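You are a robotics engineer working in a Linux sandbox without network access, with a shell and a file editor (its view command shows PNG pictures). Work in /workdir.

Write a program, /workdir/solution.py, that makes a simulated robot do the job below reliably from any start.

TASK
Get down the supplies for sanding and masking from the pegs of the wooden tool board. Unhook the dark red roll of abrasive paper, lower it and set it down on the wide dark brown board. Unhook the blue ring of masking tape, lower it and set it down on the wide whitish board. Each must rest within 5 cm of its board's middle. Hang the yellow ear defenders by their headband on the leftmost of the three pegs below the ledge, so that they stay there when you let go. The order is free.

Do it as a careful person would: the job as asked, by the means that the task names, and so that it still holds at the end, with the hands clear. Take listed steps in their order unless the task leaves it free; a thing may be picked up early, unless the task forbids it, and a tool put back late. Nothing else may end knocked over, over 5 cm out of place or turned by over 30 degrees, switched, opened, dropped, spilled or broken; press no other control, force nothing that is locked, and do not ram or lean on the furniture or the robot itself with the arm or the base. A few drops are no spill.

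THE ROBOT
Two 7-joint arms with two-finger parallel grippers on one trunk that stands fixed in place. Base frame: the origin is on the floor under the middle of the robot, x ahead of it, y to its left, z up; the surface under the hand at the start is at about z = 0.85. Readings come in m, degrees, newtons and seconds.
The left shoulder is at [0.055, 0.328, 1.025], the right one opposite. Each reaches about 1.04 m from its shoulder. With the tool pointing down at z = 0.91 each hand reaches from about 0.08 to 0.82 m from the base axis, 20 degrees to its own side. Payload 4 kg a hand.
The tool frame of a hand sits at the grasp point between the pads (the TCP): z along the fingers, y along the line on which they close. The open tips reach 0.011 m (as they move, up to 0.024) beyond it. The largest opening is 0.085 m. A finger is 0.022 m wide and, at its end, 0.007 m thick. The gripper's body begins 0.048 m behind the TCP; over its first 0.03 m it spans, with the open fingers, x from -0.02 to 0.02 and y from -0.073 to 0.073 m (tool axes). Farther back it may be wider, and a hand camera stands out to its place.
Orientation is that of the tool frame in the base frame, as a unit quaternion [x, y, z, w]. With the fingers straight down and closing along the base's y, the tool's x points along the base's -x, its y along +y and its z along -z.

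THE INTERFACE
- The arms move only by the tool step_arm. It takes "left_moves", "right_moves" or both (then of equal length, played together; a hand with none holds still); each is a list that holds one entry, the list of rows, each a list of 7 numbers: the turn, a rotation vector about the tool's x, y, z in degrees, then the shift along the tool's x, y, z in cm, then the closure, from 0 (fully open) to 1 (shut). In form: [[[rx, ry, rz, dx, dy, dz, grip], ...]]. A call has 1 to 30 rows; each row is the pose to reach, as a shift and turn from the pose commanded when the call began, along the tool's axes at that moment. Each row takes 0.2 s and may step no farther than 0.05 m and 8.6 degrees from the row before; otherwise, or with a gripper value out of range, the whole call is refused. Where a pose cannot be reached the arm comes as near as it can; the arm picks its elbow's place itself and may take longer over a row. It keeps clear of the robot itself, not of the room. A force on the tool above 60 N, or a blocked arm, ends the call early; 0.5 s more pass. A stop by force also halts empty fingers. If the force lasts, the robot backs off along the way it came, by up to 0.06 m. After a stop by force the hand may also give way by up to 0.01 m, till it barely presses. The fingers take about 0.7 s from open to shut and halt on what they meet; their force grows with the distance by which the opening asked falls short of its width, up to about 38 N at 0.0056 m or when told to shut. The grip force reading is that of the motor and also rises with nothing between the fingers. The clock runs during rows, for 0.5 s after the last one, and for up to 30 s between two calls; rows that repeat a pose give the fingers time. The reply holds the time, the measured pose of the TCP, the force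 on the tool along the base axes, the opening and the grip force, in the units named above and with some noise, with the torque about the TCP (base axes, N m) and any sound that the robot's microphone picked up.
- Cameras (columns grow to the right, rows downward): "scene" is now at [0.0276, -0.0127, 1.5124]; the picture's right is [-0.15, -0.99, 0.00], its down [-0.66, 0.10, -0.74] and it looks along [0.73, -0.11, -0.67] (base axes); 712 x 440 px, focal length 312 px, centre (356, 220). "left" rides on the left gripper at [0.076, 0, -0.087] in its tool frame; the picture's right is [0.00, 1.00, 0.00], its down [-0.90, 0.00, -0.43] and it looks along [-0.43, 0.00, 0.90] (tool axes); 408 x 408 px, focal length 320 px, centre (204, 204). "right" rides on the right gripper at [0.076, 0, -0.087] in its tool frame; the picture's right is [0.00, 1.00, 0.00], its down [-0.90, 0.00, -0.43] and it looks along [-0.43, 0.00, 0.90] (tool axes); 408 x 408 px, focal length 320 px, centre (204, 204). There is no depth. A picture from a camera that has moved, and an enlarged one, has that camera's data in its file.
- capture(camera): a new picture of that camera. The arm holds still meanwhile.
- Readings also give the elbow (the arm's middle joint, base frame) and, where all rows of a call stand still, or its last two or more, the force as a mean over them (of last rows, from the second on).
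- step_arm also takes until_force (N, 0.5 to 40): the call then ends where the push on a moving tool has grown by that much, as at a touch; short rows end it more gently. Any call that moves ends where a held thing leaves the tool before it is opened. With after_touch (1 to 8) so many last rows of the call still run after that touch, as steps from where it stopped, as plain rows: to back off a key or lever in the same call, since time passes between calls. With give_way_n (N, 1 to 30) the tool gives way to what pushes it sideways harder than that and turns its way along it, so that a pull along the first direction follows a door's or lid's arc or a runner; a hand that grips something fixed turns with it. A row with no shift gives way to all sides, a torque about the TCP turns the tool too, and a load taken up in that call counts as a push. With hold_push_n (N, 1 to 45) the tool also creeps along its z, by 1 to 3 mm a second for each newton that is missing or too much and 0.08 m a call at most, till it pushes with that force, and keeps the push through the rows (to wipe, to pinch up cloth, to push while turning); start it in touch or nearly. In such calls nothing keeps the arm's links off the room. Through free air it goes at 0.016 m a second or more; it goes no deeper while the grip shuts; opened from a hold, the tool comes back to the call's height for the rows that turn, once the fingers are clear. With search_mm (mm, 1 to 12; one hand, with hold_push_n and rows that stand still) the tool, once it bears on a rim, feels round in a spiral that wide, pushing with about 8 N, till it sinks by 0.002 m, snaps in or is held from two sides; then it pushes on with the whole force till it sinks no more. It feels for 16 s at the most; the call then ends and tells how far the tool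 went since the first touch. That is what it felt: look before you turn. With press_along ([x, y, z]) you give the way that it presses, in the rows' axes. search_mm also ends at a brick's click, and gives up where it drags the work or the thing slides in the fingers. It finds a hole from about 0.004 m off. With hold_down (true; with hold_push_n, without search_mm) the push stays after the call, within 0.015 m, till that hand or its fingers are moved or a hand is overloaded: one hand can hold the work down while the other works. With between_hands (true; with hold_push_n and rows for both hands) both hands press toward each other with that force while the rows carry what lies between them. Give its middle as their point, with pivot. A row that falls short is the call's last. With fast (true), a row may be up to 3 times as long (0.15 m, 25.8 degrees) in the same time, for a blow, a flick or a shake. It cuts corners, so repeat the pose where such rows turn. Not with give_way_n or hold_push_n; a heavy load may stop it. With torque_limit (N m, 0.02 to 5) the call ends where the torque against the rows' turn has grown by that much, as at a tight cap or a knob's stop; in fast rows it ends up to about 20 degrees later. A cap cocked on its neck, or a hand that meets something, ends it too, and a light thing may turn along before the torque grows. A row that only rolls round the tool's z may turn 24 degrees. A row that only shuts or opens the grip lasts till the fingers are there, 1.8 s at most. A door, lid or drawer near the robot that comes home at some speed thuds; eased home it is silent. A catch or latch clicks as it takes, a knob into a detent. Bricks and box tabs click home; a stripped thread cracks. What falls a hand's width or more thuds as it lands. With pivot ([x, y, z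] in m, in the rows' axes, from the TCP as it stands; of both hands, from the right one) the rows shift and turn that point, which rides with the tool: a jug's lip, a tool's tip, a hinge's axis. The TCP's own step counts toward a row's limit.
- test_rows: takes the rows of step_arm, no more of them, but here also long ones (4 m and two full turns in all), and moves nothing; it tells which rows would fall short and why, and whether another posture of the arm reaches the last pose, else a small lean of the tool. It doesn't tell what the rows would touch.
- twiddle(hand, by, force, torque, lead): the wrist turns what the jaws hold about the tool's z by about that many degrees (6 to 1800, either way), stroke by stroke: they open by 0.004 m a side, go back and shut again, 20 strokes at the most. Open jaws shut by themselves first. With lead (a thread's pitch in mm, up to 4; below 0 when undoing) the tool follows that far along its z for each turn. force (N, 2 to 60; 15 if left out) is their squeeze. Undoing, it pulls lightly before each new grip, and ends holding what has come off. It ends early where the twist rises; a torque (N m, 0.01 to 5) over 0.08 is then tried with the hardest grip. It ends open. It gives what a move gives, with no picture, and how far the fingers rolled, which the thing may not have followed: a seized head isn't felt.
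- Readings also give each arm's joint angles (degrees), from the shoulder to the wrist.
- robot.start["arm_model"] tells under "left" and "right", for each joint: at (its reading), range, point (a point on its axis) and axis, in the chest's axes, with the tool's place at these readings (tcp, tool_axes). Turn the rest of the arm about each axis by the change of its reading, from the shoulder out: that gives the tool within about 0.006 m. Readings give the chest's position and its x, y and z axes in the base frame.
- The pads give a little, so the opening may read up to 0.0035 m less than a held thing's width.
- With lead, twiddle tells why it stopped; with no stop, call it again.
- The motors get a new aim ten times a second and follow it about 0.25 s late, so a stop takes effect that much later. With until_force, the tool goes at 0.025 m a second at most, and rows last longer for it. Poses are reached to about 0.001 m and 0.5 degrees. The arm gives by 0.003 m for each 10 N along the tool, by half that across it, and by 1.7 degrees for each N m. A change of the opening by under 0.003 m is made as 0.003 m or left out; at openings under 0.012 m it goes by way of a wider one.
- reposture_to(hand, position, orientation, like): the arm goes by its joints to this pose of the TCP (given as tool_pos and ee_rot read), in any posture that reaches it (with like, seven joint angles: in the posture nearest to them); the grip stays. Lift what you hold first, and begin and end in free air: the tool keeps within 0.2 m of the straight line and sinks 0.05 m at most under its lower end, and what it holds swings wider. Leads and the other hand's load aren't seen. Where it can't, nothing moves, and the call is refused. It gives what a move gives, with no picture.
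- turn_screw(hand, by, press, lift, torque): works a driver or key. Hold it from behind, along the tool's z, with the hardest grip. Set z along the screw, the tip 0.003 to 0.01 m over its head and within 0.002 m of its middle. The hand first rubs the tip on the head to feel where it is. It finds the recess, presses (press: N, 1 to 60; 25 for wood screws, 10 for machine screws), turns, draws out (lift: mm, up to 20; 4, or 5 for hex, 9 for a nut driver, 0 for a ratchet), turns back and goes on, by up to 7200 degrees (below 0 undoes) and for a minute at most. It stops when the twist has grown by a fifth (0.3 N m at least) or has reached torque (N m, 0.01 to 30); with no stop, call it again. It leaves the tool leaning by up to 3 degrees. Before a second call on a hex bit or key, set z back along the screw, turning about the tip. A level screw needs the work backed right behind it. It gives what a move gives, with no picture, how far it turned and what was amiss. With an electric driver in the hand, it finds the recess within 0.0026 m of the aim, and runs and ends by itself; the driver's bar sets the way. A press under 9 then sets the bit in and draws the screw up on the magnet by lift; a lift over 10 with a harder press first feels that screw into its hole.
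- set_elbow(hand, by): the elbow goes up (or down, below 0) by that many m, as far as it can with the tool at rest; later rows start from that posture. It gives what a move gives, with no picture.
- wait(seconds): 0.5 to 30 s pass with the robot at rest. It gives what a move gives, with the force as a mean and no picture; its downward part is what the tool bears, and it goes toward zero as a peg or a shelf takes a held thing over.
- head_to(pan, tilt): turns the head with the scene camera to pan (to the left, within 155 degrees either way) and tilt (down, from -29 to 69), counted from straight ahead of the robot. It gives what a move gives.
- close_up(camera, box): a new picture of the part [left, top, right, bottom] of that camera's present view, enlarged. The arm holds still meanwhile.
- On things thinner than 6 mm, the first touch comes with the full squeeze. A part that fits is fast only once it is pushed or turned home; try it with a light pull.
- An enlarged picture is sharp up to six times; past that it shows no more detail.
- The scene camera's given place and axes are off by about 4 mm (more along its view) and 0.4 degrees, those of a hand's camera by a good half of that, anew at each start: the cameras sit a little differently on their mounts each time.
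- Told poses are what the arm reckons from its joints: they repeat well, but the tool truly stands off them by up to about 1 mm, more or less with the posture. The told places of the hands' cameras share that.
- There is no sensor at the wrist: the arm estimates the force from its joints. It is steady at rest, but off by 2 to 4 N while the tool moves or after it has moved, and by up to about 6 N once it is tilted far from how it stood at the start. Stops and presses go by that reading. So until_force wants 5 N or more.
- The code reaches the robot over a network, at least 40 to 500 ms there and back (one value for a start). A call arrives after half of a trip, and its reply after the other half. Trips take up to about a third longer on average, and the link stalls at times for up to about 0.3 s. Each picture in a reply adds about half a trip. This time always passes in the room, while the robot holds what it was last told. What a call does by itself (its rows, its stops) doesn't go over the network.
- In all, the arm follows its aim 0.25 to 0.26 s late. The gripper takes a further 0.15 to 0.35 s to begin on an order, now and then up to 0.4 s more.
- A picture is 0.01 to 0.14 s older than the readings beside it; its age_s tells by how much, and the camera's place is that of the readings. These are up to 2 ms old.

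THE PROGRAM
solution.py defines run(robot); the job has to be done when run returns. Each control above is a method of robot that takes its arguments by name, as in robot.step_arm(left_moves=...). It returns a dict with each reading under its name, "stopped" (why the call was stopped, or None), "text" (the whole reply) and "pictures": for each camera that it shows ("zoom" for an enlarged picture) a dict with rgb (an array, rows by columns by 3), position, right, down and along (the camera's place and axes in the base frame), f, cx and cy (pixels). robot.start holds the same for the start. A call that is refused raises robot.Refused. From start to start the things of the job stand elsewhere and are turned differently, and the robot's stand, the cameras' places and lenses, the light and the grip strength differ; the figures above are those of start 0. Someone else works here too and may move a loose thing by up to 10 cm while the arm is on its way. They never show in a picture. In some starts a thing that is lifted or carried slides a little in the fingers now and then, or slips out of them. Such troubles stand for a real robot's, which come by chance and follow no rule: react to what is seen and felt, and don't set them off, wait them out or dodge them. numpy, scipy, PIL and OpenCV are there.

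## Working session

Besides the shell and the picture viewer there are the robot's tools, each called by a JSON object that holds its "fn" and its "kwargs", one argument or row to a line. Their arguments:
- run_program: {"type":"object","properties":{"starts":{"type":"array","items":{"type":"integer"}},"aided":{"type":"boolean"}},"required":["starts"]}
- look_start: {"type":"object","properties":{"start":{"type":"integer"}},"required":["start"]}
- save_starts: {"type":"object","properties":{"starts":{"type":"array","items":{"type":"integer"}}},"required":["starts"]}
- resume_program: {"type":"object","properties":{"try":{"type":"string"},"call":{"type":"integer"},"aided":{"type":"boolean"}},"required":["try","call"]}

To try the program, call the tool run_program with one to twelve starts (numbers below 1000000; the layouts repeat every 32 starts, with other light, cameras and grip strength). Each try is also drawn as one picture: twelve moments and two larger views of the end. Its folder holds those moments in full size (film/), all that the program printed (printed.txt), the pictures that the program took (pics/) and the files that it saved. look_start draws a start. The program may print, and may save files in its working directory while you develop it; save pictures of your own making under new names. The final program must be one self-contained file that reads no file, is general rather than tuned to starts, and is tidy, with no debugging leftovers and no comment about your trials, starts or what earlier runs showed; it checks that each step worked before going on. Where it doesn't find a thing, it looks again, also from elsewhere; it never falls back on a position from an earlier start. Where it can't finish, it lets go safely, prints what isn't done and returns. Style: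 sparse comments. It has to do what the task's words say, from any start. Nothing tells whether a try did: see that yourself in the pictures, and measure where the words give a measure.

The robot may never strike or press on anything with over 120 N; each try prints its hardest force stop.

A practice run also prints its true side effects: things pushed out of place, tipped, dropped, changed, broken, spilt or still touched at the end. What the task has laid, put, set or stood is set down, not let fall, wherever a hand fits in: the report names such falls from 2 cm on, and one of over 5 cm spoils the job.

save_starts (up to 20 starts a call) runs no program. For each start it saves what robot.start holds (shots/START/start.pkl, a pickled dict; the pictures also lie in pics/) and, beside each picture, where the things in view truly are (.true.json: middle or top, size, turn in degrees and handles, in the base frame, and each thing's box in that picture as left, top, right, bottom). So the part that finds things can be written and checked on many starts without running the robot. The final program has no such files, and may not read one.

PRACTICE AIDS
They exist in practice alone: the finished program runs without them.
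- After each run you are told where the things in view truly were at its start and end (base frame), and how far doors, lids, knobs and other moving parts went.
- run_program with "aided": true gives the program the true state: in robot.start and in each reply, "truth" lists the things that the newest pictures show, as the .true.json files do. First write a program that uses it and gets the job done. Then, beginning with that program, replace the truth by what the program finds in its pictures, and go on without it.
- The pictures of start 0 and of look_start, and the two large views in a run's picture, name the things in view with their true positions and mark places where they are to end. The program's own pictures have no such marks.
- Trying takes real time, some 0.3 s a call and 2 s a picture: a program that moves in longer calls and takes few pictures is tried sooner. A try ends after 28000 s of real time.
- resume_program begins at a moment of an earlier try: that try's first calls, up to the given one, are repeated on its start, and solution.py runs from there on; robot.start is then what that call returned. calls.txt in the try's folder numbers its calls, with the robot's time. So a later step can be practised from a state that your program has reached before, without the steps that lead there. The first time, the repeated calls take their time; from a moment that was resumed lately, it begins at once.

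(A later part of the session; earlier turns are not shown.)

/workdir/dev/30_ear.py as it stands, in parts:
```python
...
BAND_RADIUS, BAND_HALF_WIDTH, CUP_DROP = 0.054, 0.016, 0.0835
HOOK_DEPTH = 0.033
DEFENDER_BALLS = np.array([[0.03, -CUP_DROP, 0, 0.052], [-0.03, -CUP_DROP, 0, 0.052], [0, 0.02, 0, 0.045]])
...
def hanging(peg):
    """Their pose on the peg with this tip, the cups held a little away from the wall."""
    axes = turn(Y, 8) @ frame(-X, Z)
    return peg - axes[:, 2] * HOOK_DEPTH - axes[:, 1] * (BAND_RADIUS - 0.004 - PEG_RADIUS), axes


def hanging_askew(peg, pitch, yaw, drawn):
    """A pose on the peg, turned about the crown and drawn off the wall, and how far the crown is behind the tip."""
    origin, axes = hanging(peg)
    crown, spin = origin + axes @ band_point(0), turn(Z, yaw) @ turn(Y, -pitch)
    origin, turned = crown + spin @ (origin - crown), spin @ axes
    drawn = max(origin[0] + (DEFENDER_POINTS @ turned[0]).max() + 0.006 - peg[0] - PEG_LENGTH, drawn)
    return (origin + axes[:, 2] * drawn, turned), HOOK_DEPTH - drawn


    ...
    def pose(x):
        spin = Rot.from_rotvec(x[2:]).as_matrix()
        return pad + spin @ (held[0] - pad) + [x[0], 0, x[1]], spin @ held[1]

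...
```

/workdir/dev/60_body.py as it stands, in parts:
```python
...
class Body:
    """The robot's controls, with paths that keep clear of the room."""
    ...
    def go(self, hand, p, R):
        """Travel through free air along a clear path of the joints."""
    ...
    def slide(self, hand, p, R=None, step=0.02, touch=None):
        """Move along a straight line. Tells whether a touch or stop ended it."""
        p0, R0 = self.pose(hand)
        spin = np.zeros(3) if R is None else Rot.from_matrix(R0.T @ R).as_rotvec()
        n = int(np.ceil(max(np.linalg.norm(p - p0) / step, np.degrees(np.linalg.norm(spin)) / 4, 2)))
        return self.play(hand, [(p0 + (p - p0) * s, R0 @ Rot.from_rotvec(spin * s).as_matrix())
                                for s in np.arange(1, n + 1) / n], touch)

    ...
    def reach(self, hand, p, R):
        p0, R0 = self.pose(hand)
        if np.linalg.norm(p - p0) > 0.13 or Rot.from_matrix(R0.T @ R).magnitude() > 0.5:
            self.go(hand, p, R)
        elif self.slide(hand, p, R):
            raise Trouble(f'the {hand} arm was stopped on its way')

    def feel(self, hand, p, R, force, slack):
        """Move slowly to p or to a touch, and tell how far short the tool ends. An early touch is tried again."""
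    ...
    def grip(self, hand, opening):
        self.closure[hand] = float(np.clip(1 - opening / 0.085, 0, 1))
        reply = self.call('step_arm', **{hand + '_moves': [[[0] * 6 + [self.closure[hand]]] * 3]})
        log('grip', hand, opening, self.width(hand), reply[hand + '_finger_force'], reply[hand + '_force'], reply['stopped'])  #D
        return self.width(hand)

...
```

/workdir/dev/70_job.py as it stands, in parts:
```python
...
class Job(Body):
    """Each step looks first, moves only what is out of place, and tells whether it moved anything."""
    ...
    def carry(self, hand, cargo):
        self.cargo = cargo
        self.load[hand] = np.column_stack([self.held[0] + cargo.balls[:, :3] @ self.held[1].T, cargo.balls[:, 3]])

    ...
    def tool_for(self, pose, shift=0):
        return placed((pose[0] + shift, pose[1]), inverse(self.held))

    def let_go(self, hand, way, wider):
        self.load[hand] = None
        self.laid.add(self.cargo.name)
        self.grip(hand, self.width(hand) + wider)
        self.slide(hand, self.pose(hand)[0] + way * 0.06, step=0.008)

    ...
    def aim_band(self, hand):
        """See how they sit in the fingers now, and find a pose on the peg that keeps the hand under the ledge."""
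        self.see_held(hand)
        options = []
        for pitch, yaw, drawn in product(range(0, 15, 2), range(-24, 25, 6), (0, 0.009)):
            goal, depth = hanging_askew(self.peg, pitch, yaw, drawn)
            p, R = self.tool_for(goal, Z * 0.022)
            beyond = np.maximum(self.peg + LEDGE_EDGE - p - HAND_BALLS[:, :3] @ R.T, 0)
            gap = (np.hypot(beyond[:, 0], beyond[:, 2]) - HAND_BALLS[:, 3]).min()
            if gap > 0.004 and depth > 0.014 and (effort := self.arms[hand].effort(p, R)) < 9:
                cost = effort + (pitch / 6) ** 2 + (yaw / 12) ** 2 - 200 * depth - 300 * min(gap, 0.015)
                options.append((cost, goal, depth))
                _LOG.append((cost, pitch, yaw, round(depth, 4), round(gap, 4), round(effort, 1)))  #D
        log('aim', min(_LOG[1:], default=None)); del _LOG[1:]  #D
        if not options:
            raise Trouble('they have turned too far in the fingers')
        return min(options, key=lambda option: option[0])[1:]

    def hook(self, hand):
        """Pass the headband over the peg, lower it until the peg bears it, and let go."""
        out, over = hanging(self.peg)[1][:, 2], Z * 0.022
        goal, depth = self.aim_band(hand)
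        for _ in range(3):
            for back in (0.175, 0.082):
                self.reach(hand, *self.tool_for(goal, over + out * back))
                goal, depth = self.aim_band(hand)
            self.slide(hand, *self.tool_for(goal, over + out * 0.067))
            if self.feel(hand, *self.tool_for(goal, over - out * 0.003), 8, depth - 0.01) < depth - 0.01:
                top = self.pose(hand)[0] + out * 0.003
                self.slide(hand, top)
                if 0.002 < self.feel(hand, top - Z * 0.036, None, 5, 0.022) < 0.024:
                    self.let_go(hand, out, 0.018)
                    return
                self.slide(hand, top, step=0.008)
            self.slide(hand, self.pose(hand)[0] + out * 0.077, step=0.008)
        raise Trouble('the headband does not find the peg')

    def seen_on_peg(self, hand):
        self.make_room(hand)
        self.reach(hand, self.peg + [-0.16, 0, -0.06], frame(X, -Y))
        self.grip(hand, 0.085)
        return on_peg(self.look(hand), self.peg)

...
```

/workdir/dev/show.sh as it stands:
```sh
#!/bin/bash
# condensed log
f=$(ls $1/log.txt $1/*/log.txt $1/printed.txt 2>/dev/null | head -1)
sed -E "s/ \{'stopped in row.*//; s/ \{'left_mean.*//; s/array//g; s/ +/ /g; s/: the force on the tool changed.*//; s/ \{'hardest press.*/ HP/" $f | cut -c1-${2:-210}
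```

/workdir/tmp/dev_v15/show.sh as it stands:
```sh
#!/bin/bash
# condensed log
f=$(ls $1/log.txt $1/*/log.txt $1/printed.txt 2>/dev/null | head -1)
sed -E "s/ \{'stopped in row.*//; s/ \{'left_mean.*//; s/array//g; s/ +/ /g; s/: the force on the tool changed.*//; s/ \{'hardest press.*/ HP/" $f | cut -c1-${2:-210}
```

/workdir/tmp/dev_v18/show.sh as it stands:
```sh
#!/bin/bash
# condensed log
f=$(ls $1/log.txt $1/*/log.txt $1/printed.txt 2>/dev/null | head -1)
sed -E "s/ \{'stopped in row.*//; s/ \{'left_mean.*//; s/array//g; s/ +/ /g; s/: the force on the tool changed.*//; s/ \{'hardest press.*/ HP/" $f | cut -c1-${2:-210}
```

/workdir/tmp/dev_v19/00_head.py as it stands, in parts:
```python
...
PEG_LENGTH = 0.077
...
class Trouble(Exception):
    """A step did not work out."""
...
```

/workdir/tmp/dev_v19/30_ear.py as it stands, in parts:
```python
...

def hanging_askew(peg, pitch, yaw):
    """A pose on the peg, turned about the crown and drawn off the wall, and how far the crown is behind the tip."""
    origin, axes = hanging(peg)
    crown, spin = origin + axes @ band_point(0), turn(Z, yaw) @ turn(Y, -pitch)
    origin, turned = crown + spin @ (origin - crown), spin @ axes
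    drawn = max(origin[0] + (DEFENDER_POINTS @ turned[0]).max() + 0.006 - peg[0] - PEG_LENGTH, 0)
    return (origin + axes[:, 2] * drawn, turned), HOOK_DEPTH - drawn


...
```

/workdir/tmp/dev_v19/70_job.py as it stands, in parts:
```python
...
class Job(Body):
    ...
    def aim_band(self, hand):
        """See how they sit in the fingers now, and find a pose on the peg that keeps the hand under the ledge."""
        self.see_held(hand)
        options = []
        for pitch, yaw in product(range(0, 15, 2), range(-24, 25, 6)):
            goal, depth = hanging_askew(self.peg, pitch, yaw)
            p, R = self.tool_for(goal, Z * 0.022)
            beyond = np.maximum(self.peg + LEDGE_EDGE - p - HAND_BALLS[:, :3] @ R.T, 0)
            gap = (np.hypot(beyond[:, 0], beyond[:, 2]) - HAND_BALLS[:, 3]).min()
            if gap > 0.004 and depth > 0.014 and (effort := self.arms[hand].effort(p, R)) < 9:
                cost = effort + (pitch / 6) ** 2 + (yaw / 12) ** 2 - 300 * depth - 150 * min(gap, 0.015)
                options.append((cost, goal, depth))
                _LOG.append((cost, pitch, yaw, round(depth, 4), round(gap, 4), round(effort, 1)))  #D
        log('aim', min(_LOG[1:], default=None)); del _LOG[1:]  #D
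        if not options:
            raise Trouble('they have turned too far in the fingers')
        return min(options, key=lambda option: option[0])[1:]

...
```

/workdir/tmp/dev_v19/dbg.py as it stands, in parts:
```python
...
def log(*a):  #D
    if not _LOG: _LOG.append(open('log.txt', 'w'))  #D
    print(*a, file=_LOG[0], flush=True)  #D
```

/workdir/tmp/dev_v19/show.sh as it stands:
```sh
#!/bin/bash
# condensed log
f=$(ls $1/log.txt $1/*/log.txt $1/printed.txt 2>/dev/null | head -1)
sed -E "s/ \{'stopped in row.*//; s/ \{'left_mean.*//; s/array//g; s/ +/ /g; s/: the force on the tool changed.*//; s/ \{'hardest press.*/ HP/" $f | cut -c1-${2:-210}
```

View /workdir/tmp/m.png

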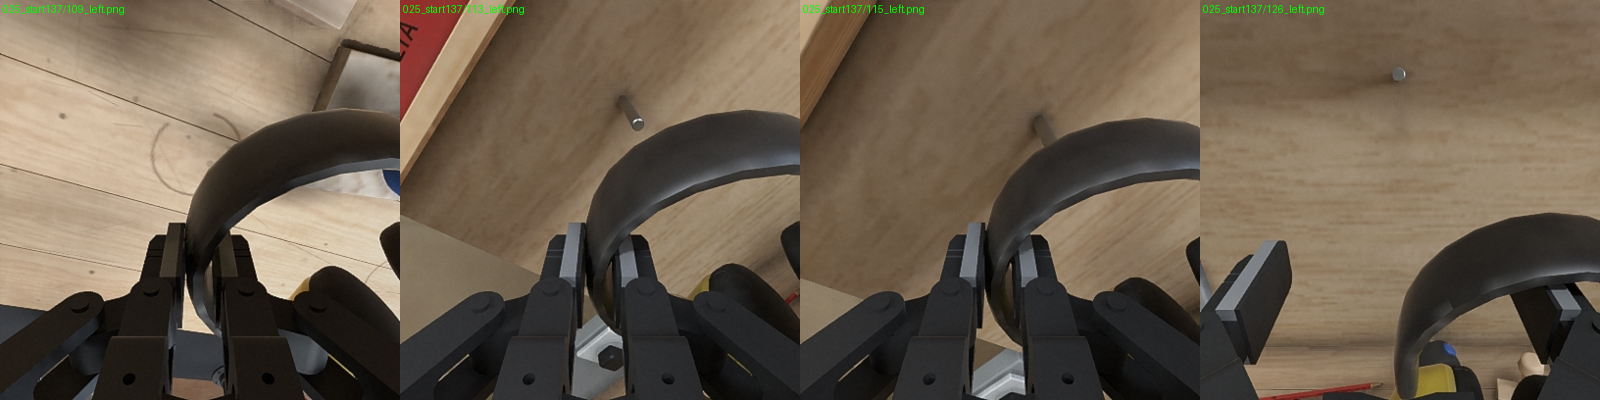

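```bash
cd /workdir && for r in 025_start140 025_start132 025_start134 025_start138 024_start113; do echo == $r; dev/show.sh runs/$r 170 | tac | awk '/^on_peg/{f=1} f{print} f&&/^aim/{exit}' | tac; done; grep -n "aim" -B1 runs/025_start140/log.txt | cut -c1-150
```

```text
== 025_start140
aim (-8.792357577932492, 6, 0, 0.033, 0.0148, 1.2)
play left 2 [0.9278 0.214 1.2505] at [0.9283 0.2147 1.2512] F [2.9, 4.8, 3.5] w 0.0105 t 218.3 
play left 18 [0.9971 0.214 1.2408] at [0.9879 0.2138 1.2399] F [-3.8, 4.9, 3.6] w 0.0105 t 222.6 stopped in row 18 (left hand)
play left 2 [0.9849 0.2138 1.2403] at [0.9856 0.2132 1.2417] F [2.7, 3.6, 4.2] w 0.0105 t 223.8 
play left 10 [0.9849 0.2138 1.2043] at [0.9847 0.2142 1.2198] F [2.0, 4.4, 6.2] w 0.0101 t 226.3 stopped in row 9 (left hand)
grip left 0.0281 0.0283 0.0 [1.9, 4.0, 6.4] None
play left 8 [0.9254 0.2142 1.2282] at [0.9259 0.2152 1.228 ] F [3.4, 4.1, 5.7] w 0.0283 t 231.1 
go left [0.8122 0.2483 1.1699] q [ 17. 32. 9. 101. -13. -43. 5.] got [ 17. 31. 10. 102. -12. -43. 4.] t 234.0 None
grip left 0.085 0.0847 0.1 [2.2, 4.0, 6.5] None
on_peg [-0.0198 0.0001 0.0054] 0.96 4.059871077543845
go left [0.27 0.4455 1.18 ] q [-29. -10. -0. 90. -0. 99. 29.] got [-27. -10. 1. 91. 0. 99. 29.] t 244.6 None
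board whitish board (1.168526325907026, ([0.518, 0.052, 0.87 ]), ([-0.9781, 0.2079, 0. ]))
ring masking tape 0.96 [0.5216 0.0489 0.8766] [-0.0121 -0.0007 0.9999]
board dark brown board (1.3280197552272253, ([ 0.41 , -0.216, 0.872]), ([0.9511, 0.309 , 0. ]))
ring abrasive roll 0.92 [ 0.4175 -0.2201 0.8893] [-0.0061 0.0033 1. ]
on_peg [-0.0059 0.0047 -0.0041] 0.97 2.552846399631955
== 025_start132
aim (-10.13985494446341, 0, 6, 0.033, 0.0272, 0.7)
play right 2 [ 0.8874 -0.1325 1.2486] at [ 0.8878 -0.1325 1.2474] F [2.6, -2.9, -0.9] w 0.0104 t 178.5 
play right 18 [ 0.9567 -0.1325 1.2389] at [ 0.9461 -0.1318 1.2392] F [2.2, -2.7, 0.0] w 0.0104 t 182.6 stopped in row 17 (right hand)
play right 2 [ 0.9431 -0.1318 1.2396] at [ 0.9428 -0.1322 1.2401] F [2.6, -2.2, -0.5] w 0.0104 t 183.6 
play right 10 [ 0.9431 -0.1318 1.2036] at [ 0.9435 -0.132 1.2208] F [2.4, -1.8, 2.7] w 0.0104 t 185.9 stopped in row 8 (right hand)
grip right 0.028399999999999998 0.0288 0.1 [2.4, -2.0, 2.9] None
play right 8 [ 0.8841 -0.1321 1.2293] at [ 0.8836 -0.1321 1.2301] F [3.7, -4.1, 1.0] w 0.0288 t 189.7 
go right [ 0.7674 -0.0975 1.1661] q [ 30. 33. -0. 99. -41. -50. 29.] got [ 31. 33. 1. 100. -41. -50. 29.] t 194.2 None
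grip right 0.085 0.0852 0.1 [3.1, -1.5, 1.2] None
on_peg [-0.0026 0.0065 0.0027] 0.97 5.454870315181355
go right [ 0.27 -0.4456 1.18 ] q [-29. -10. -0. 90. 0. 99. 29.] got [-27. -10. 2. 91. 0. 99. 29.] t 204.8 None
board whitish board (1.192506125995091, ([ 0.546, -0.268, 0.87 ]), ([0.1045, 0.9945, 0. ]))
ring masking tape 0.96 [ 0.5558 -0.2682 0.8831] [-0.0087 0.0032 1. ]
board dark brown board (1.3113564252853394, ([ 0.458, -0.54 , 0.872]), ([0.9659, 0.2588, 0. ]))
ring abrasive roll 0.93 [ 0.4621 -0.5417 0.8966] [0.0066 0.0041 1. ]
on_peg [-0.0058 0.0089 0.0058] 0.97 3.511378792424237
== 025_start134
aim (-7.845289342410399, 0, -12, 0.033, 0.0196, 2.3)
play left 2 [ 0.8736 -0.0277 1.2511] at [ 0.8742 -0.0279 1.2506] F [1.2, -1.7, -2.3] w 0.0104 t 182.7 
play left 18 [ 0.9429 -0.0277 1.2413] at [ 0.9338 -0.0274 1.2437] F [-1.9, -1.8, -1.5] w 0.0104 t 187.0 stopped in row 18 (left hand)
play left 2 [ 0.9308 -0.0274 1.2441] at [ 0.931 -0.0274 1.2432] F [1.6, -2.7, -2.4] w 0.0104 t 188.1 
play left 9 [ 0.9308 -0.0274 1.2081] at [ 0.931 -0.0276 1.2222] F [1.8, -1.4, 1.6] w 0.0104 t 190.3 stopped in row 8 (left hand)
grip left 0.028399999999999998 0.0288 0.0 [2.2, -0.5, 1.9] None
play left 8 [ 0.8717 -0.0271 1.2307] at [ 0.8718 -0.0283 1.2308] F [1.6, -0.6, 1.4] w 0.0288 t 194.2 
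go left [0.7645 0.0009 1.1666] q [ 40. 38. -0. 88. -54. -52. 41.] got [ 40. 38. 1. 88. -54. -52. 40.] t 197.1 None
grip left 0.085 0.0853 0.1 [2.7, -3.6, -0.3] None
on_peg [0.003 0.0039 0.0015] 0.97 7.2403555670172555
go left [0.4586 0.2167 1.1366] q [ 1. -3. -3. 99. -17. 62. 32.] got [ 9. -3. 5. 100. -17. 62. 32.] t 206.2 None
go left [0.27 0.4455 1.18 ] q [-29. -10. 0. 90. -0. 99. 29.] got [-27. -10. 2. 91. 0. 99. 29.] t 208.9 None
board whitish board (1.1859148740768433, ([ 0.542, -0.168, 0.87 ]), ([0.1045, 0.9945, 0. ]))
ring masking tape 0.97 [ 0.5473 -0.1723 0.8854] [-0.0084 -0.0021 1. ]
board dark brown board (1.1999209438051497, ([ 0.474, -0.408, 0.872]), ([-0.9781, 0.2079, 0. ]))
ring abrasive roll 0.93 [ 0.4744 -0.408 0.899 ] [-0.0022 0. 1. ]
on_peg [-0.0064 0.0067 0.0064] 0.98 5.340375059822937
== 025_start138
aim (-8.317447891120832, 4, -6, 0.033, 0.0146, 2.0)
play left 2 [0.9223 0.115 1.2548] at [0.9222 0.1143 1.2547] F [0.4, 1.2, -1.4] w 0.0108 t 170.3 
play left 18 [0.9916 0.115 1.245 ] at [0.9868 0.114 1.2439] F [-1.6, 0.7, -2.8] w 0.0104 t 174.7 stopped in row 18 (left hand)
play left 2 [0.9838 0.114 1.2443] at [0.9843 0.1142 1.2463] F [1.1, 1.9, -2.7] w 0.0104 t 175.6 
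play left 10 [0.9838 0.114 1.2083] at [0.9844 0.1153 1.2235] F [0.8, -0.2, 1.5] w 0.0104 t 177.8 stopped in row 8 (left hand)
grip left 0.028399999999999998 0.0288 0.0 [0.5, 1.0, 0.9] None
play left 8 [0.9249 0.1142 1.2319] at [0.9249 0.1147 1.2318] F [0.7, 1.5, 1.2] w 0.0288 t 181.5 
go left [0.8097 0.1466 1.1723] q [ 23. 34. 0. 96. -33. -45. 25.] got [ 23. 34. 1. 96. -32. -44. 24.] t 184.2 None
grip left 0.085 0.0853 0.1 [1.7, 2.4, -0.1] None
on_peg [-0.0078 -0.0004 0.0035] 0.95 5.004315888325065
go left [0.27 0.4455 1.18 ] q [ 4. -11. 25. 91. 5. 99. 21.] got [ 3. -12. 24. 91. 5. 99. 21.] t 194.2 None
board whitish board (1.1172068970543998, ([ 0.598, -0.036, 0.87 ]), ([0.0523, 0.9986, 0. ]))
ring masking tape 0.97 [ 0.6009 -0.0339 0.8795] [-0.0108 0.0044 0.9999]
board dark brown board (1.269633173942566, ([ 0.474, -0.264, 0.872]), ([0.9986, 0.0523, 0. ]))
ring abrasive roll 0.93 [ 0.4816 -0.2649 0.8935] [-0.0084 0.0132 0.9999]
on_peg [-0.0048 0.0015 -0.0013] 0.97 2.1202717240631066
== 024_start113
aim (-7.912536347082443, 0, 6, 0.026, 0.0192, 1.9)
play right 2 [ 0.8889 -0.0318 1.2518] at [ 0.8891 -0.0319 1.2522] F [-1.2, 2.8, -3.0] w 0.0104 t 178.4 
play right 16 [ 0.9513 -0.0318 1.243 ] at [ 0.9452 -0.0323 1.2439] F [-1.1, 3.6, -1.9] w 0.0104 t 182.4 stopped in row 16 (right hand)
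play right 2 [ 0.9422 -0.0323 1.2443] at [ 0.9432 -0.0318 1.2442] F [0.4, 2.5, -1.7] w 0.0104 t 183.5 
play right 9 [ 0.9422 -0.0323 1.2083] at [ 0.942 -0.032 1.2225] F [-0.1, 2.5, 0.9] w 0.0104 t 185.8 stopped in row 9 (right hand)
grip right 0.028399999999999998 0.0279 0.1 [0.4, 2.7, 0.2] None
play right 8 [ 0.8827 -0.0324 1.2311] at [ 0.8827 -0.0317 1.2311] F [0.0, 1.8, 0.2] w 0.0279 t 189.6 
go right [0.7613 0.0033 1.1697] q [ 40. 38. -0. 88. -55. -52. 42.] got [ 41. 38. 1. 88. -56. -52. 42.] t 193.3 None
grip right 0.085 0.0848 0.1 [0.7, 2.1, -0.2] None
on_peg [0.0022 0.0048 0.0028] 0.97 5.451925230279376
go right [ 0.27 -0.4454 1.18 ] q [-11. -10. 13. 91. 2. 99. 25.] got [-10. -10. 15. 91. 2. 99. 25.] t 204.1 None
board whitish board (1.1520682913916451, ([ 0.542, -0.164, 0.87 ]), ([0.1045, 0.9945, 0. ]))
ring masking tape 0.97 [ 0.558 -0.1709 0.8769] [-0.0101 -0.0008 0.9999]
board dark brown board (1.3261168343680247, ([ 0.502, -0.436, 0.872]), ([0., 1., 0.]))
ring abrasive roll 0.92 [ 0.5157 -0.4358 0.8894] [-0.0001 -0.0004 1. ]
on_peg [ 0.0007 0. -0.0009] 0.97 2.109027461141609
118-held [-0.0047 -0.0512  0.021 ] 0.0158 [-1.7527 -3.2924 -8.4888] 0.96
119:aim (-9.855596212330106, 0, -6, 0.033, 0.0261, 1.0)
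--
124-held [-0.0003 -0.0518  0.0108] 0.0235 [ 3.3851 13.5009  3.0979] 0.99
125:aim (-8.705768013939732, 6, 0, 0.033, 0.0145, 1.2)
--
127-held [-0.0006 -0.0518  0.0104] 0.0008 [ 0.2961 -0.1023  0.2417] 0.99
128:aim (-8.792357577932492, 6, 0, 0.033, 0.0148, 1.2)
```

```bash
cd /workdir && cp -r dev tmp/dev_v20 && python3 - <<'E'
import re
p='dev/30_ear.py'; s=open(p).read()
s=s.replace("HOOK_DEPTH = 0.033","HOOK_DEPTH = 0.027")
s=s.replace("def hanging_askew(peg, pitch, yaw, drawn):","def hanging_askew(peg, pitch, yaw):")
s=s.replace("- peg[0] - PEG_LENGTH, drawn)","- peg[0] - PEG_LENGTH, 0)")
open(p,'w').write(s)
p='dev/70_job.py'; s=open(p).read()
s=s.replace("""        for pitch, yaw, drawn in product(range(0, 15, 2), range(-24, 25, 6), (0, 0.009)):
            goal, depth = hanging_askew(self.peg, pitch, yaw, drawn)""","""        for pitch, yaw in product(range(0, 15, 2), range(-24, 25, 6)):
            goal, depth = hanging_askew(self.peg, pitch, yaw)""")
s=s.replace("- 200 * depth - 300 * min(gap, 0.015)","- 300 * depth - 150 * min(gap, 0.015)")
a=s.index("    def hook(self, hand):"); b=s.index("    def seen_on_peg")
s=s[:a]+'''    def hook(self, hand):
        """Pass the headband over the peg, lower it until the peg bears it, and let go."""
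        out, over = hanging(self.peg)[1][:, 2], Z * 0.022
        goal, depth = self.aim_band(hand)
        for _ in range(3):
            for back in (0.17, 0.076):
                self.reach(hand, *self.tool_for(goal, over + out * back))
                goal, depth = self.aim_band(hand)
            self.slide(hand, *self.tool_for(goal, over + out * 0.061))
            if self.feel(hand, *self.tool_for(goal, over - out * 0.003), 8, depth - 0.01) < depth - 0.01:
                top = self.pose(hand)[0] + out * 0.003
                self.slide(hand, top)
                if 0.002 < self.feel(hand, top - Z * 0.036, None, 5, 0.018) < 0.024:
                    self.let_go(hand, out, 0.032)
                    if self.grip(hand, 0) < 0.003:
                        return
                    self.carry(hand, self.cargo)  # the band has come back on a finger
                    continue
                self.slide(hand, top, step=0.008)
            self.slide(hand, self.pose(hand)[0] + out * 0.071, step=0.008)
        raise Trouble('the headband does not find the peg')

'''+s[b:]
open(p,'w').write(s)
E
diff tmp/dev_v19/70_job.py dev/70_job.py | head -80; diff tmp/dev_v19/30_ear.py dev/30_ear.py; cat dev/build.sh dev/exp4.py
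```

```text
135c135
<         hand, stage, stages, views = plan.hand, 0, (0.15, 0.08, 0.04), []
---
>         hand, guess, stage, stages, views = plan.hand, plan.pose, 0, (0.15, 0.08, 0.04), []
137c137
<         for _ in range(10):
---
>         for _ in range(12):
141,142c141,151
<             pose = track(views, plan.pose)
<             if pose is None:
---
>             pose = track(views, guess)
>             guess = pose or guess
>             if pose is not None and apart(pose, plan.pose) < 0.022:
>                 plan, stage = plan._replace(pose=pose), stage + 1
>                 if stage == len(stages):
>                     break
>                 if stage == 1:
>                     self.grip(hand, plan.gap + 0.02)
>             elif stage:
>                 stage = 0  # a close view is too narrow to tell where a thing has gone
>             elif pose is None:
144,153c153,154
<             if apart(pose, plan.pose) > 0.022:
<                 if stage:
<                     self.slide(hand, p - R[:, 2] * stages[0])
<                 plan, stage = replan(pose, [hand], views[-1]), 0
<                 continue
<             plan, stage = plan._replace(pose=pose), stage + 1
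<             if stage == 1:
<                 self.grip(hand, plan.gap + 0.02)
<             if stage == len(stages):
<                 break
---
>             else:
>                 plan = replan(pose, [hand], views[-1])
373c374
<             for back in (0.17, 0.075):
---
>             for back in (0.17, 0.076):
376c377
<             self.slide(hand, *self.tool_for(goal, over + out * 0.06))
---
>             self.slide(hand, *self.tool_for(goal, over + out * 0.061))
380,382c381,386
<                 if 0.002 < self.feel(hand, top - Z * 0.036, None, 5, 0.022) < 0.024:
<                     self.let_go(hand, out, 0.018)
<                     return
---
>                 if 0.002 < self.feel(hand, top - Z * 0.036, None, 5, 0.018) < 0.024:
>                     self.let_go(hand, out, 0.032)
>                     if self.grip(hand, 0) < 0.003:
>                         return
>                     self.carry(hand, self.cargo)  # the band has come back on a finger
>                     continue
384c388
<             self.slide(hand, self.pose(hand)[0] + out * 0.07, step=0.008)
---
>             self.slide(hand, self.pose(hand)[0] + out * 0.071, step=0.008)
5c5
< HOOK_DEPTH = 0.026
---
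> HOOK_DEPTH = 0.027
170c170
<         if min(defenders_match(view, seen) for view in views) > 0.75 and defenders_score(views, seen, seen[0]) > 30:
---
>         if min(defenders_match(view, seen) for view in views) > 0.68 and defenders_score(views, seen, seen[0]) > 30:
#!/bin/bash
cd /workdir/dev
if [ "$1" = final ]; then cat 00_head.py 10_view.py 20_ring.py 30_ear.py 40_board.py 50_arm.py 60_body.py 70_job.py | grep -v '#D$' > ../solution.py
else cat 00_head.py dbg.py 10_view.py 20_ring.py 30_ear.py 40_board.py 50_arm.py 60_body.py 70_job.py $1 > ../solution.py; fi
cd ..; python3 -m py_compile solution.py && wc -l solution.py


# test harness: lets go of the load once, part way through a carry
_play, _sweep, _carry = Body.play, Body.sweep, Job.carry
_S = {'n': 0, 'last': None, 'arm': False, 'done': False}
def carry(self, hand, cargo):
    if cargo is not _S['last']:
        _S['last'] = cargo; _S['n'] += 1
    _carry(self, hand, cargo)
def sweep(self, hand, *a):
    _S['arm'] = self.load[hand] is not None and _S['n'] in _S['which'] and not _S.get(_S['n'])
    try: _sweep(self, hand, *a)
    finally: _S['arm'] = False
def play(self, hand, path, touch=None):
    if _S['arm']:
        _S['arm'] = False; _S[_S['n']] = True
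        k = max(1, int(len(path) * _S['rng'].random()))
        _play(self, hand, path[:k])
        log('INJECT drop at', self.pose(hand)[0])
        self.call('step_arm', **{hand + '_moves': [[[0] * 6 + [0.4]] * 4]})
        self.call('step_arm', **{hand + '_moves': [[[0] * 6 + [1.0]] * 4]})
        return _play(self, hand, path[k:k + 2] or path[-1:])
    return _play(self, hand, path, touch)
Body.play, Body.sweep, Job.carry = play, sweep, carry
_run = run
def run(robot):
    _S['rng'] = np.random.default_rng(int(np.asarray(robot.start['pictures']['scene']['rgb']).sum()))
    _S['which'] = (3, 4)
    _run(robot)
```

```bash
cd /workdir && cat > dev/exp7.py <<'E'


# test harness: the first lowering onto the peg ends early; on odd picks the fingers also open only a little
_feel, _let_go = Body.feel, Job.let_go
_S = {'done': False, 'small': False}
def feel(self, hand, p, R, force, slack):
    if force == 5 and not _S['done']:
        _S['done'] = True
        self.slide(hand, p + Z * (0.030 if _S['mode'] else 0.0235), step=0.004)
        _S['small'] = _S['mode']
        log('INJECT early stop, mode', _S['mode'])
        return 0.0235
    return _feel(self, hand, p, R, force, slack)
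def let_go(self, hand, way, wider):
    small, _S['small'] = _S['small'], False
    _let_go(self, hand, way, 0.01 if small else wider)
Body.feel, Job.let_go = feel, let_go
_run = run
def run(robot):
    _S['mode'] = int(np.asarray(robot.start['pictures']['scene']['rgb']).sum()) % 2
    _run(robot)
E
dev/build.sh exp7.py
```

```text
1447 solution.py
```

{"fn": "run_program", "kwargs": {
  "starts": [137,140,138,132,142,143]
}}

```text
start 137: the program ran to its end; ended at 233 s after 111 calls; force stops 0; side effects: none; picture: runs/026_start137/film.png
truly, at the start (base frame, m): abrasive roll middle [0.92, 0.0, 1.207], turned -78.0 degrees; walnut board middle [0.459, -0.192, 0.861], turned 77.0 degrees; masking tape middle [0.922, 0.25, 1.194], turned -103.0 degrees; ash board middle [0.507, 0.106, 0.86], turned -80.0 degrees; ear defenders middle [0.307, 0.265, 0.891], turned -19.0 degrees; left peg top [0.96, 0.25, 1.229], turned -90.0 degrees; right dowel middle [0.57, 0.31, 0.898], slid to 0.0 (shut 0.0, open 0.014); oak rail middle [0.52, -0.45, 0.865], turned -97.0 degrees; left dowel middle [0.57, 0.45, 0.898], slid to 0.0 (shut 0.0, open 0.014); dowelled rail middle [0.57, 0.38, 0.87], turned -90.0 degrees; ash offcut middle [0.265, 0.54, 0.862], turned -60.0 degrees; walnut offcut middle [0.33, 0.57, 0.862], turned -90.0 degrees; glue brush middle [0.62, -0.43, 0.857], turned -90.0 degrees; walnut block middle [0.43, 0.63, 0.867], turned -96.0 degrees; wooden mallet middle [0.7, 0.36, 0.88], turned -87.0 degrees; glue pot middle [0.7, -0.39, 0.873], turned -90.0 degrees
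truly, at the end (base frame, m): abrasive roll middle [0.462, -0.188, 0.89], turned -113.0 degrees; walnut board middle [0.459, -0.192, 0.861], turned 77.0 degrees; masking tape middle [0.512, 0.106, 0.882], turned -74.0 degrees; ash board middle [0.507, 0.106, 0.86], turned -80.0 degrees; ear defenders middle [0.941, 0.25, 1.143], turned -90.0 degrees; left peg top [0.96, 0.25, 1.229], turned -90.0 degrees; ash offcut middle [0.265, 0.54, 0.862], turned -60.0 degrees; walnut offcut middle [0.33, 0.57, 0.862], turned -90.0 degrees; walnut block middle [0.43, 0.63, 0.867], turned -96.0 degrees; oak rail middle [0.52, -0.45, 0.865], turned -97.0 degrees; left dowel middle [0.57, 0.45, 0.898], slid to 0.0 (shut 0.0, open 0.014); dowelled rail middle [0.57, 0.38, 0.87], turned -90.0 degrees; wood shaving middle [0.49, -0.65, 0.852], turned -128.0 degrees
truly, parts that move: right dowel slides from 0 (shut) to 14 (open) mm: 0 at the start, 0 to 0 on the way, 0 at the end; left dowel slides from 0 (shut) to 14 (open) mm: 0 at the start, 0 to 0 on the way, 0 at the end; middle bench drawer slides from 0 (shut) to 360 (open) mm: 0 at the start, 0 to 0 on the way, 0 at the end; left bench drawer slides from 0 (shut) to 360 (open) mm: 0 at the start, 0 to 0 on the way, 0 at the end
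All done.

start 140: the program ran to its end; ended at 236 s after 108 calls; force stops 0; side effects: none; picture: runs/026_start140/film.png
truly, at the start (base frame, m): abrasive roll middle [0.97, 0.0, 1.207], turned -78.0 degrees; walnut board middle [0.417, -0.225, 0.861], turned 19.0 degrees; masking tape middle [0.972, 0.25, 1.194], turned -103.0 degrees; ash board middle [0.519, 0.05, 0.86], turned 168.0 degrees; ear defenders middle [0.443, 0.294, 0.891], turned -99.0 degrees; left peg top [1.01, 0.25, 1.229], turned -90.0 degrees; right dowel middle [0.62, 0.31, 0.898], slid to 0.0 (shut 0.0, open 0.014); ash offcut middle [0.315, 0.54, 0.862], turned -60.0 degrees; oak rail middle [0.57, -0.45, 0.865], turned -97.0 degrees; walnut offcut middle [0.38, 0.57, 0.862], turned -90.0 degrees; left dowel middle [0.62, 0.45, 0.898], slid to 0.0 (shut 0.0, open 0.014); dowelled rail middle [0.62, 0.38, 0.87], turned -90.0 degrees; walnut block middle [0.48, 0.63, 0.867], turned -96.0 degrees; glue brush middle [0.67, -0.43, 0.857], turned -90.0 degrees
truly, at the end (base frame, m): abrasive roll middle [0.417, -0.223, 0.89], turned 7.0 degrees; walnut board middle [0.417, -0.225, 0.861], turned 19.0 degrees; masking tape middle [0.516, 0.047, 0.882], turned 177.0 degrees; ash board middle [0.519, 0.05, 0.86], turned 168.0 degrees; ear defenders middle [0.987, 0.252, 1.143], turned -93.0 degrees; left peg top [1.01, 0.25, 1.229], turned -90.0 degrees; ash offcut middle [0.315, 0.54, 0.862], turned -60.0 degrees; walnut offcut middle [0.38, 0.57, 0.862], turned -90.0 degrees; walnut block middle [0.48, 0.63, 0.867], turned -96.0 degrees; oak rail middle [0.57, -0.45, 0.865], turned -97.0 degrees
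truly, parts that move: right dowel slides from 0 (shut) to 14 (open) mm: 0 at the start, 0 to 0 on the way, 0 at the end; left dowel slides from 0 (shut) to 14 (open) mm: 0 at the start, 0 to 0 on the way, 0 at the end; middle bench drawer slides from 0 (shut) to 360 (open) mm: 0 at the start, 0 to 0 on the way, 0 at the end; left bench drawer slides from 0 (shut) to 360 (open) mm: 0 at the start, 0 to 0 on the way, 0 at the end
All done.

start 138: the program ran to its end; ended at 204 s after 102 calls; force stops 0; side effects: none; picture: runs/026_start138/film.png
truly, at the start (base frame, m): abrasive roll middle [0.97, -0.1, 1.207], turned -78.0 degrees; walnut board middle [0.478, -0.264, 0.861], turned -178.0 degrees; masking tape middle [0.972, 0.15, 1.194], turned -103.0 degrees; ash board middle [0.598, -0.035, 0.86], turned 88.0 degrees; ear defenders middle [0.373, 0.115, 0.891], turned 104.0 degrees; left peg top [1.01, 0.15, 1.229], turned -90.0 degrees; ash offcut middle [0.315, 0.44, 0.862], turned -60.0 degrees; walnut offcut middle [0.38, 0.47, 0.862], turned -90.0 degrees; left dowel middle [0.62, 0.35, 0.898], slid to 0.0 (shut 0.0, open 0.014); walnut block middle [0.48, 0.53, 0.867], turned -96.0 degrees; right dowel middle [0.62, 0.21, 0.898], slid to 0.0 (shut 0.0, open 0.014); dowelled rail middle [0.62, 0.28, 0.87], turned -90.0 degrees; oak rail middle [0.57, -0.55, 0.865], turned -97.0 degrees; ash block middle [0.5, 0.67, 0.867], turned -82.0 degrees; left bench drawer middle [0.479, 0.365, 0.695], slid to 0.0 (shut 0.0, open 0.36); glue brush middle [0.67, -0.53, 0.857], turned -90.0 degrees
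truly, at the end (base frame, m): abrasive roll middle [0.482, -0.263, 0.89], turned -8.0 degrees; walnut board middle [0.478, -0.264, 0.861], turned -178.0 degrees; masking tape middle [0.596, -0.03, 0.882], turned -79.0 degrees; ash board middle [0.598, -0.035, 0.86], turned 89.0 degrees; ear defenders middle [0.992, 0.151, 1.143], turned -88.0 degrees; left peg top [1.01, 0.15, 1.229], turned -90.0 degrees; ash offcut middle [0.315, 0.44, 0.862], turned -60.0 degrees; walnut offcut middle [0.38, 0.47, 0.862], turned -90.0 degrees; walnut block middle [0.48, 0.53, 0.867], turned -96.0 degrees; oak rail middle [0.57, -0.55, 0.865], turned -97.0 degrees; ash block middle [0.5, 0.67, 0.867], turned -82.0 degrees
truly, parts that move: left dowel slides from 0 (shut) to 14 (open) mm: 0 at the start, 0 to 0 on the way, 0 at the end; right dowel slides from 0 (shut) to 14 (open) mm: 0 at the start, 0 to 0 on the way, 0 at the end; left bench drawer slides from 0 (shut) to 360 (open) mm: 0 at the start, 0 to 0 on the way, 0 at the end; middle bench drawer slides from 0 (shut) to 360 (open) mm: 0 at the start, 0 to 0 on the way, 0 at the end
All done.

start 132: the program ran to its end; ended at 228 s after 112 calls; force stops 0; side effects: none; picture: runs/026_start132/film.png
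truly, at the start (base frame, m): abrasive roll middle [0.92, -0.35, 1.207], turned -78.0 degrees; walnut board middle [0.458, -0.545, 0.861], turned -166.0 degrees; masking tape middle [0.922, -0.1, 1.194], turned -103.0 degrees; ash board middle [0.55, -0.27, 0.86], turned -96.0 degrees; ear defenders middle [0.325, -0.124, 0.891], turned 124.0 degrees; left peg top [0.96, -0.1, 1.229], turned -90.0 degrees; walnut block middle [0.43, 0.28, 0.867], turned -96.0 degrees; ash block middle [0.45, 0.42, 0.867], turned -82.0 degrees; walnut offcut middle [0.33, 0.22, 0.862], turned -90.0 degrees; ash offcut middle [0.265, 0.19, 0.862], turned -60.0 degrees; left dowel middle [0.57, 0.1, 0.898], slid to 0.0 (shut 0.0, open 0.014); sanding block middle [0.68, -0.25, 0.865], turned -73.0 degrees; right dowel middle [0.57, -0.04, 0.898], slid to 0.0 (shut 0.0, open 0.014); felt polishing block middle [0.7, -0.42, 0.871], turned -57.0 degrees; dowelled rail middle [0.57, 0.03, 0.87], turned -90.0 degrees
truly, at the end (base frame, m): abrasive roll middle [0.461, -0.546, 0.89], turned -179.0 degrees; walnut board middle [0.458, -0.545, 0.861], turned -166.0 degrees; masking tape middle [0.551, -0.27, 0.882], turned -90.0 degrees; ash board middle [0.55, -0.27, 0.86], turned -96.0 degrees; ear defenders middle [0.943, -0.1, 1.143], turned -83.0 degrees; left peg top [0.96, -0.1, 1.229], turned -90.0 degrees; ash block middle [0.45, 0.42, 0.867], turned -82.0 degrees; walnut block middle [0.43, 0.28, 0.867], turned -96.0 degrees; walnut offcut middle [0.33, 0.22, 0.862], turned -90.0 degrees; ash offcut middle [0.265, 0.19, 0.862], turned -60.0 degrees
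truly, parts that move: left dowel slides from 0 (shut) to 14 (open) mm: 0 at the start, 0 to 0 on the way, 0 at the end; right dowel slides from 0 (shut) to 14 (open) mm: 0 at the start, 0 to 0 on the way, 0 at the end; middle bench drawer slides from 0 (shut) to 360 (open) mm: 0 at the start, 0 to 0 on the way, 0 at the end; left bench drawer slides from 0 (shut) to 360 (open) mm: 0 at the start, 0 to 0 on the way, 0 at the end
All done.

start 142: the program ran to its end; ended at 244 s after 112 calls; force stops 0; side effects: none; picture: runs/026_start142/film.png
truly, at the start (base frame, m): abrasive roll middle [0.92, -0.05, 1.207], turned -78.0 degrees; walnut board middle [0.372, -0.267, 0.861], turned 94.0 degrees; masking tape middle [0.922, 0.2, 1.194], turned -103.0 degrees; ash board middle [0.545, -0.01, 0.86], turned 89.0 degrees; ear defenders middle [0.377, -0.002, 0.891], turned 166.0 degrees; left peg top [0.96, 0.2, 1.229], turned -90.0 degrees; left dowel middle [0.57, 0.4, 0.898], slid to 0.0 (shut 0.0, open 0.014); right dowel middle [0.57, 0.26, 0.898], slid to 0.0 (shut 0.0, open 0.014); dowelled rail middle [0.57, 0.33, 0.87], turned -90.0 degrees; ash offcut middle [0.265, 0.49, 0.862], turned -60.0 degrees; walnut offcut middle [0.33, 0.52, 0.862], turned -90.0 degrees; oak rail middle [0.52, -0.5, 0.865], turned -97.0 degrees; walnut block middle [0.43, 0.58, 0.867], turned -96.0 degrees; glue brush middle [0.62, -0.48, 0.857], turned -90.0 degrees; wooden mallet middle [0.7, 0.31, 0.88], turned -87.0 degrees; glue pot middle [0.7, -0.44, 0.873], turned -90.0 degrees
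truly, at the end (base frame, m): abrasive roll middle [0.375, -0.265, 0.89], turned -96.0 degrees; walnut board middle [0.372, -0.267, 0.861], turned 94.0 degrees; masking tape middle [0.546, -0.006, 0.882], turned -87.0 degrees; ash board middle [0.545, -0.01, 0.86], turned 89.0 degrees; ear defenders middle [0.939, 0.2, 1.143], turned -90.0 degrees; left peg top [0.96, 0.2, 1.229], turned -90.0 degrees; ash offcut middle [0.265, 0.49, 0.862], turned -60.0 degrees; walnut offcut middle [0.33, 0.52, 0.862], turned -90.0 degrees; walnut block middle [0.43, 0.58, 0.867], turned -96.0 degrees; oak rail middle [0.52, -0.5, 0.865], turned -97.0 degrees; left dowel middle [0.57, 0.4, 0.898], slid to 0.0 (shut 0.0, open 0.014); dowelled rail middle [0.57, 0.33, 0.87], turned -90.0 degrees
truly, parts that move: left dowel slides from 0 (shut) to 14 (open) mm: 0 at the start, 0 to 0 on the way, 0 at the end; right dowel slides from 0 (shut) to 14 (open) mm: 0 at the start, 0 to 0 on the way, 0 at the end; middle bench drawer slides from 0 (shut) to 360 (open) mm: 0 at the start, 0 to 0 on the way, 0 at the end
All done.

start 143: the program ran to its end; ended at 224 s after 110 calls; force stops 0; side effects: none; picture: runs/026_start143/film.png
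truly, at the start (base frame, m): abrasive roll middle [0.97, -0.1, 1.207], turned -78.0 degrees; walnut board middle [0.419, -0.266, 0.861], turned 99.0 degrees; masking tape middle [0.972, 0.15, 1.194], turned -103.0 degrees; ash board middle [0.533, -0.042, 0.86], turned -178.0 degrees; ear defenders middle [0.372, 0.241, 0.891], turned 144.0 degrees; left peg top [1.01, 0.15, 1.229], turned -90.0 degrees; ash offcut middle [0.315, 0.44, 0.862], turned -60.0 degrees; walnut offcut middle [0.38, 0.47, 0.862], turned -90.0 degrees; left dowel middle [0.62, 0.35, 0.898], slid to 0.0 (shut 0.0, open 0.014); walnut block middle [0.48, 0.53, 0.867], turned -96.0 degrees; right dowel middle [0.62, 0.21, 0.898], slid to 0.0 (shut 0.0, open 0.014); dowelled rail middle [0.62, 0.28, 0.87], turned -90.0 degrees; oak rail middle [0.57, -0.55, 0.865], turned -97.0 degrees; drill guard middle [0.652, 0.652, 1.189], turned to 0.0 degrees (shut 0.0, open 100.0); ash block middle [0.5, 0.67, 0.867], turned -82.0 degrees; left bench drawer middle [0.479, 0.365, 0.695], slid to 0.0 (shut 0.0, open 0.36)
truly, at the end (base frame, m): abrasive roll middle [0.423, -0.266, 0.89], turned -93.0 degrees; walnut board middle [0.419, -0.266, 0.861], turned 99.0 degrees; masking tape middle [0.536, -0.046, 0.882], turned -170.0 degrees; ash board middle [0.533, -0.042, 0.86], turned -178.0 degrees; ear defenders middle [0.989, 0.15, 1.143], turned -93.0 degrees; left peg top [1.01, 0.15, 1.229], turned -90.0 degrees; ash offcut middle [0.315, 0.44, 0.862], turned -60.0 degrees; walnut offcut middle [0.38, 0.47, 0.862], turned -90.0 degrees; walnut block middle [0.48, 0.53, 0.867], turned -96.0 degrees; drill guard middle [0.652, 0.652, 1.189], turned to 0.0 degrees (shut 0.0, open 100.0);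 drill stop button middle [0.634, 0.634, 1.325], slid to -0.0 (shut 0.0, open 0.004); oak rail middle [0.57, -0.55, 0.865], turned -97.0 degrees; ash block middle [0.5, 0.67, 0.867], turned -82.0 degrees; drill start button middle [0.634, 0.666, 1.325], slid to -0.0 (shut 0.0, open 0.004)
truly, parts that move: left dowel slides from 0 (shut) to 14 (open) mm: 0 at the start, 0 to 0 on the way, 0 at the end; right dowel slides from 0 (shut) to 14 (open) mm: 0 at the start, 0 to 0 on the way, 0 at the end; drill guard turns from 0 (shut) to 100 (open) degrees: 0 at the start, 0 to 0 on the way, 0 at the end; left bench drawer slides from 0 (shut) to 360 (open) mm: 0 at the start, 0 to 0 on the way, 0 at the end; drill stop button slides from 0 (shut) to 4 (open) mm: -0 at the start, -0 to -0 on the way, -0 at the end; drill start button slides from 0 (shut) to 4 (open) mm: -0 at the start, -0 to -0 on the way, -0 at the end; middle bench drawer slides from 0 (shut) to 360 (open) mm: 0 at the start, 0 to 0 on the way, 0 at the end; drill feed lever turns from 0 (shut) to 100 (open) degrees: -0 at the start, -0 to -0 on the way, -0 at the end
All done.
```

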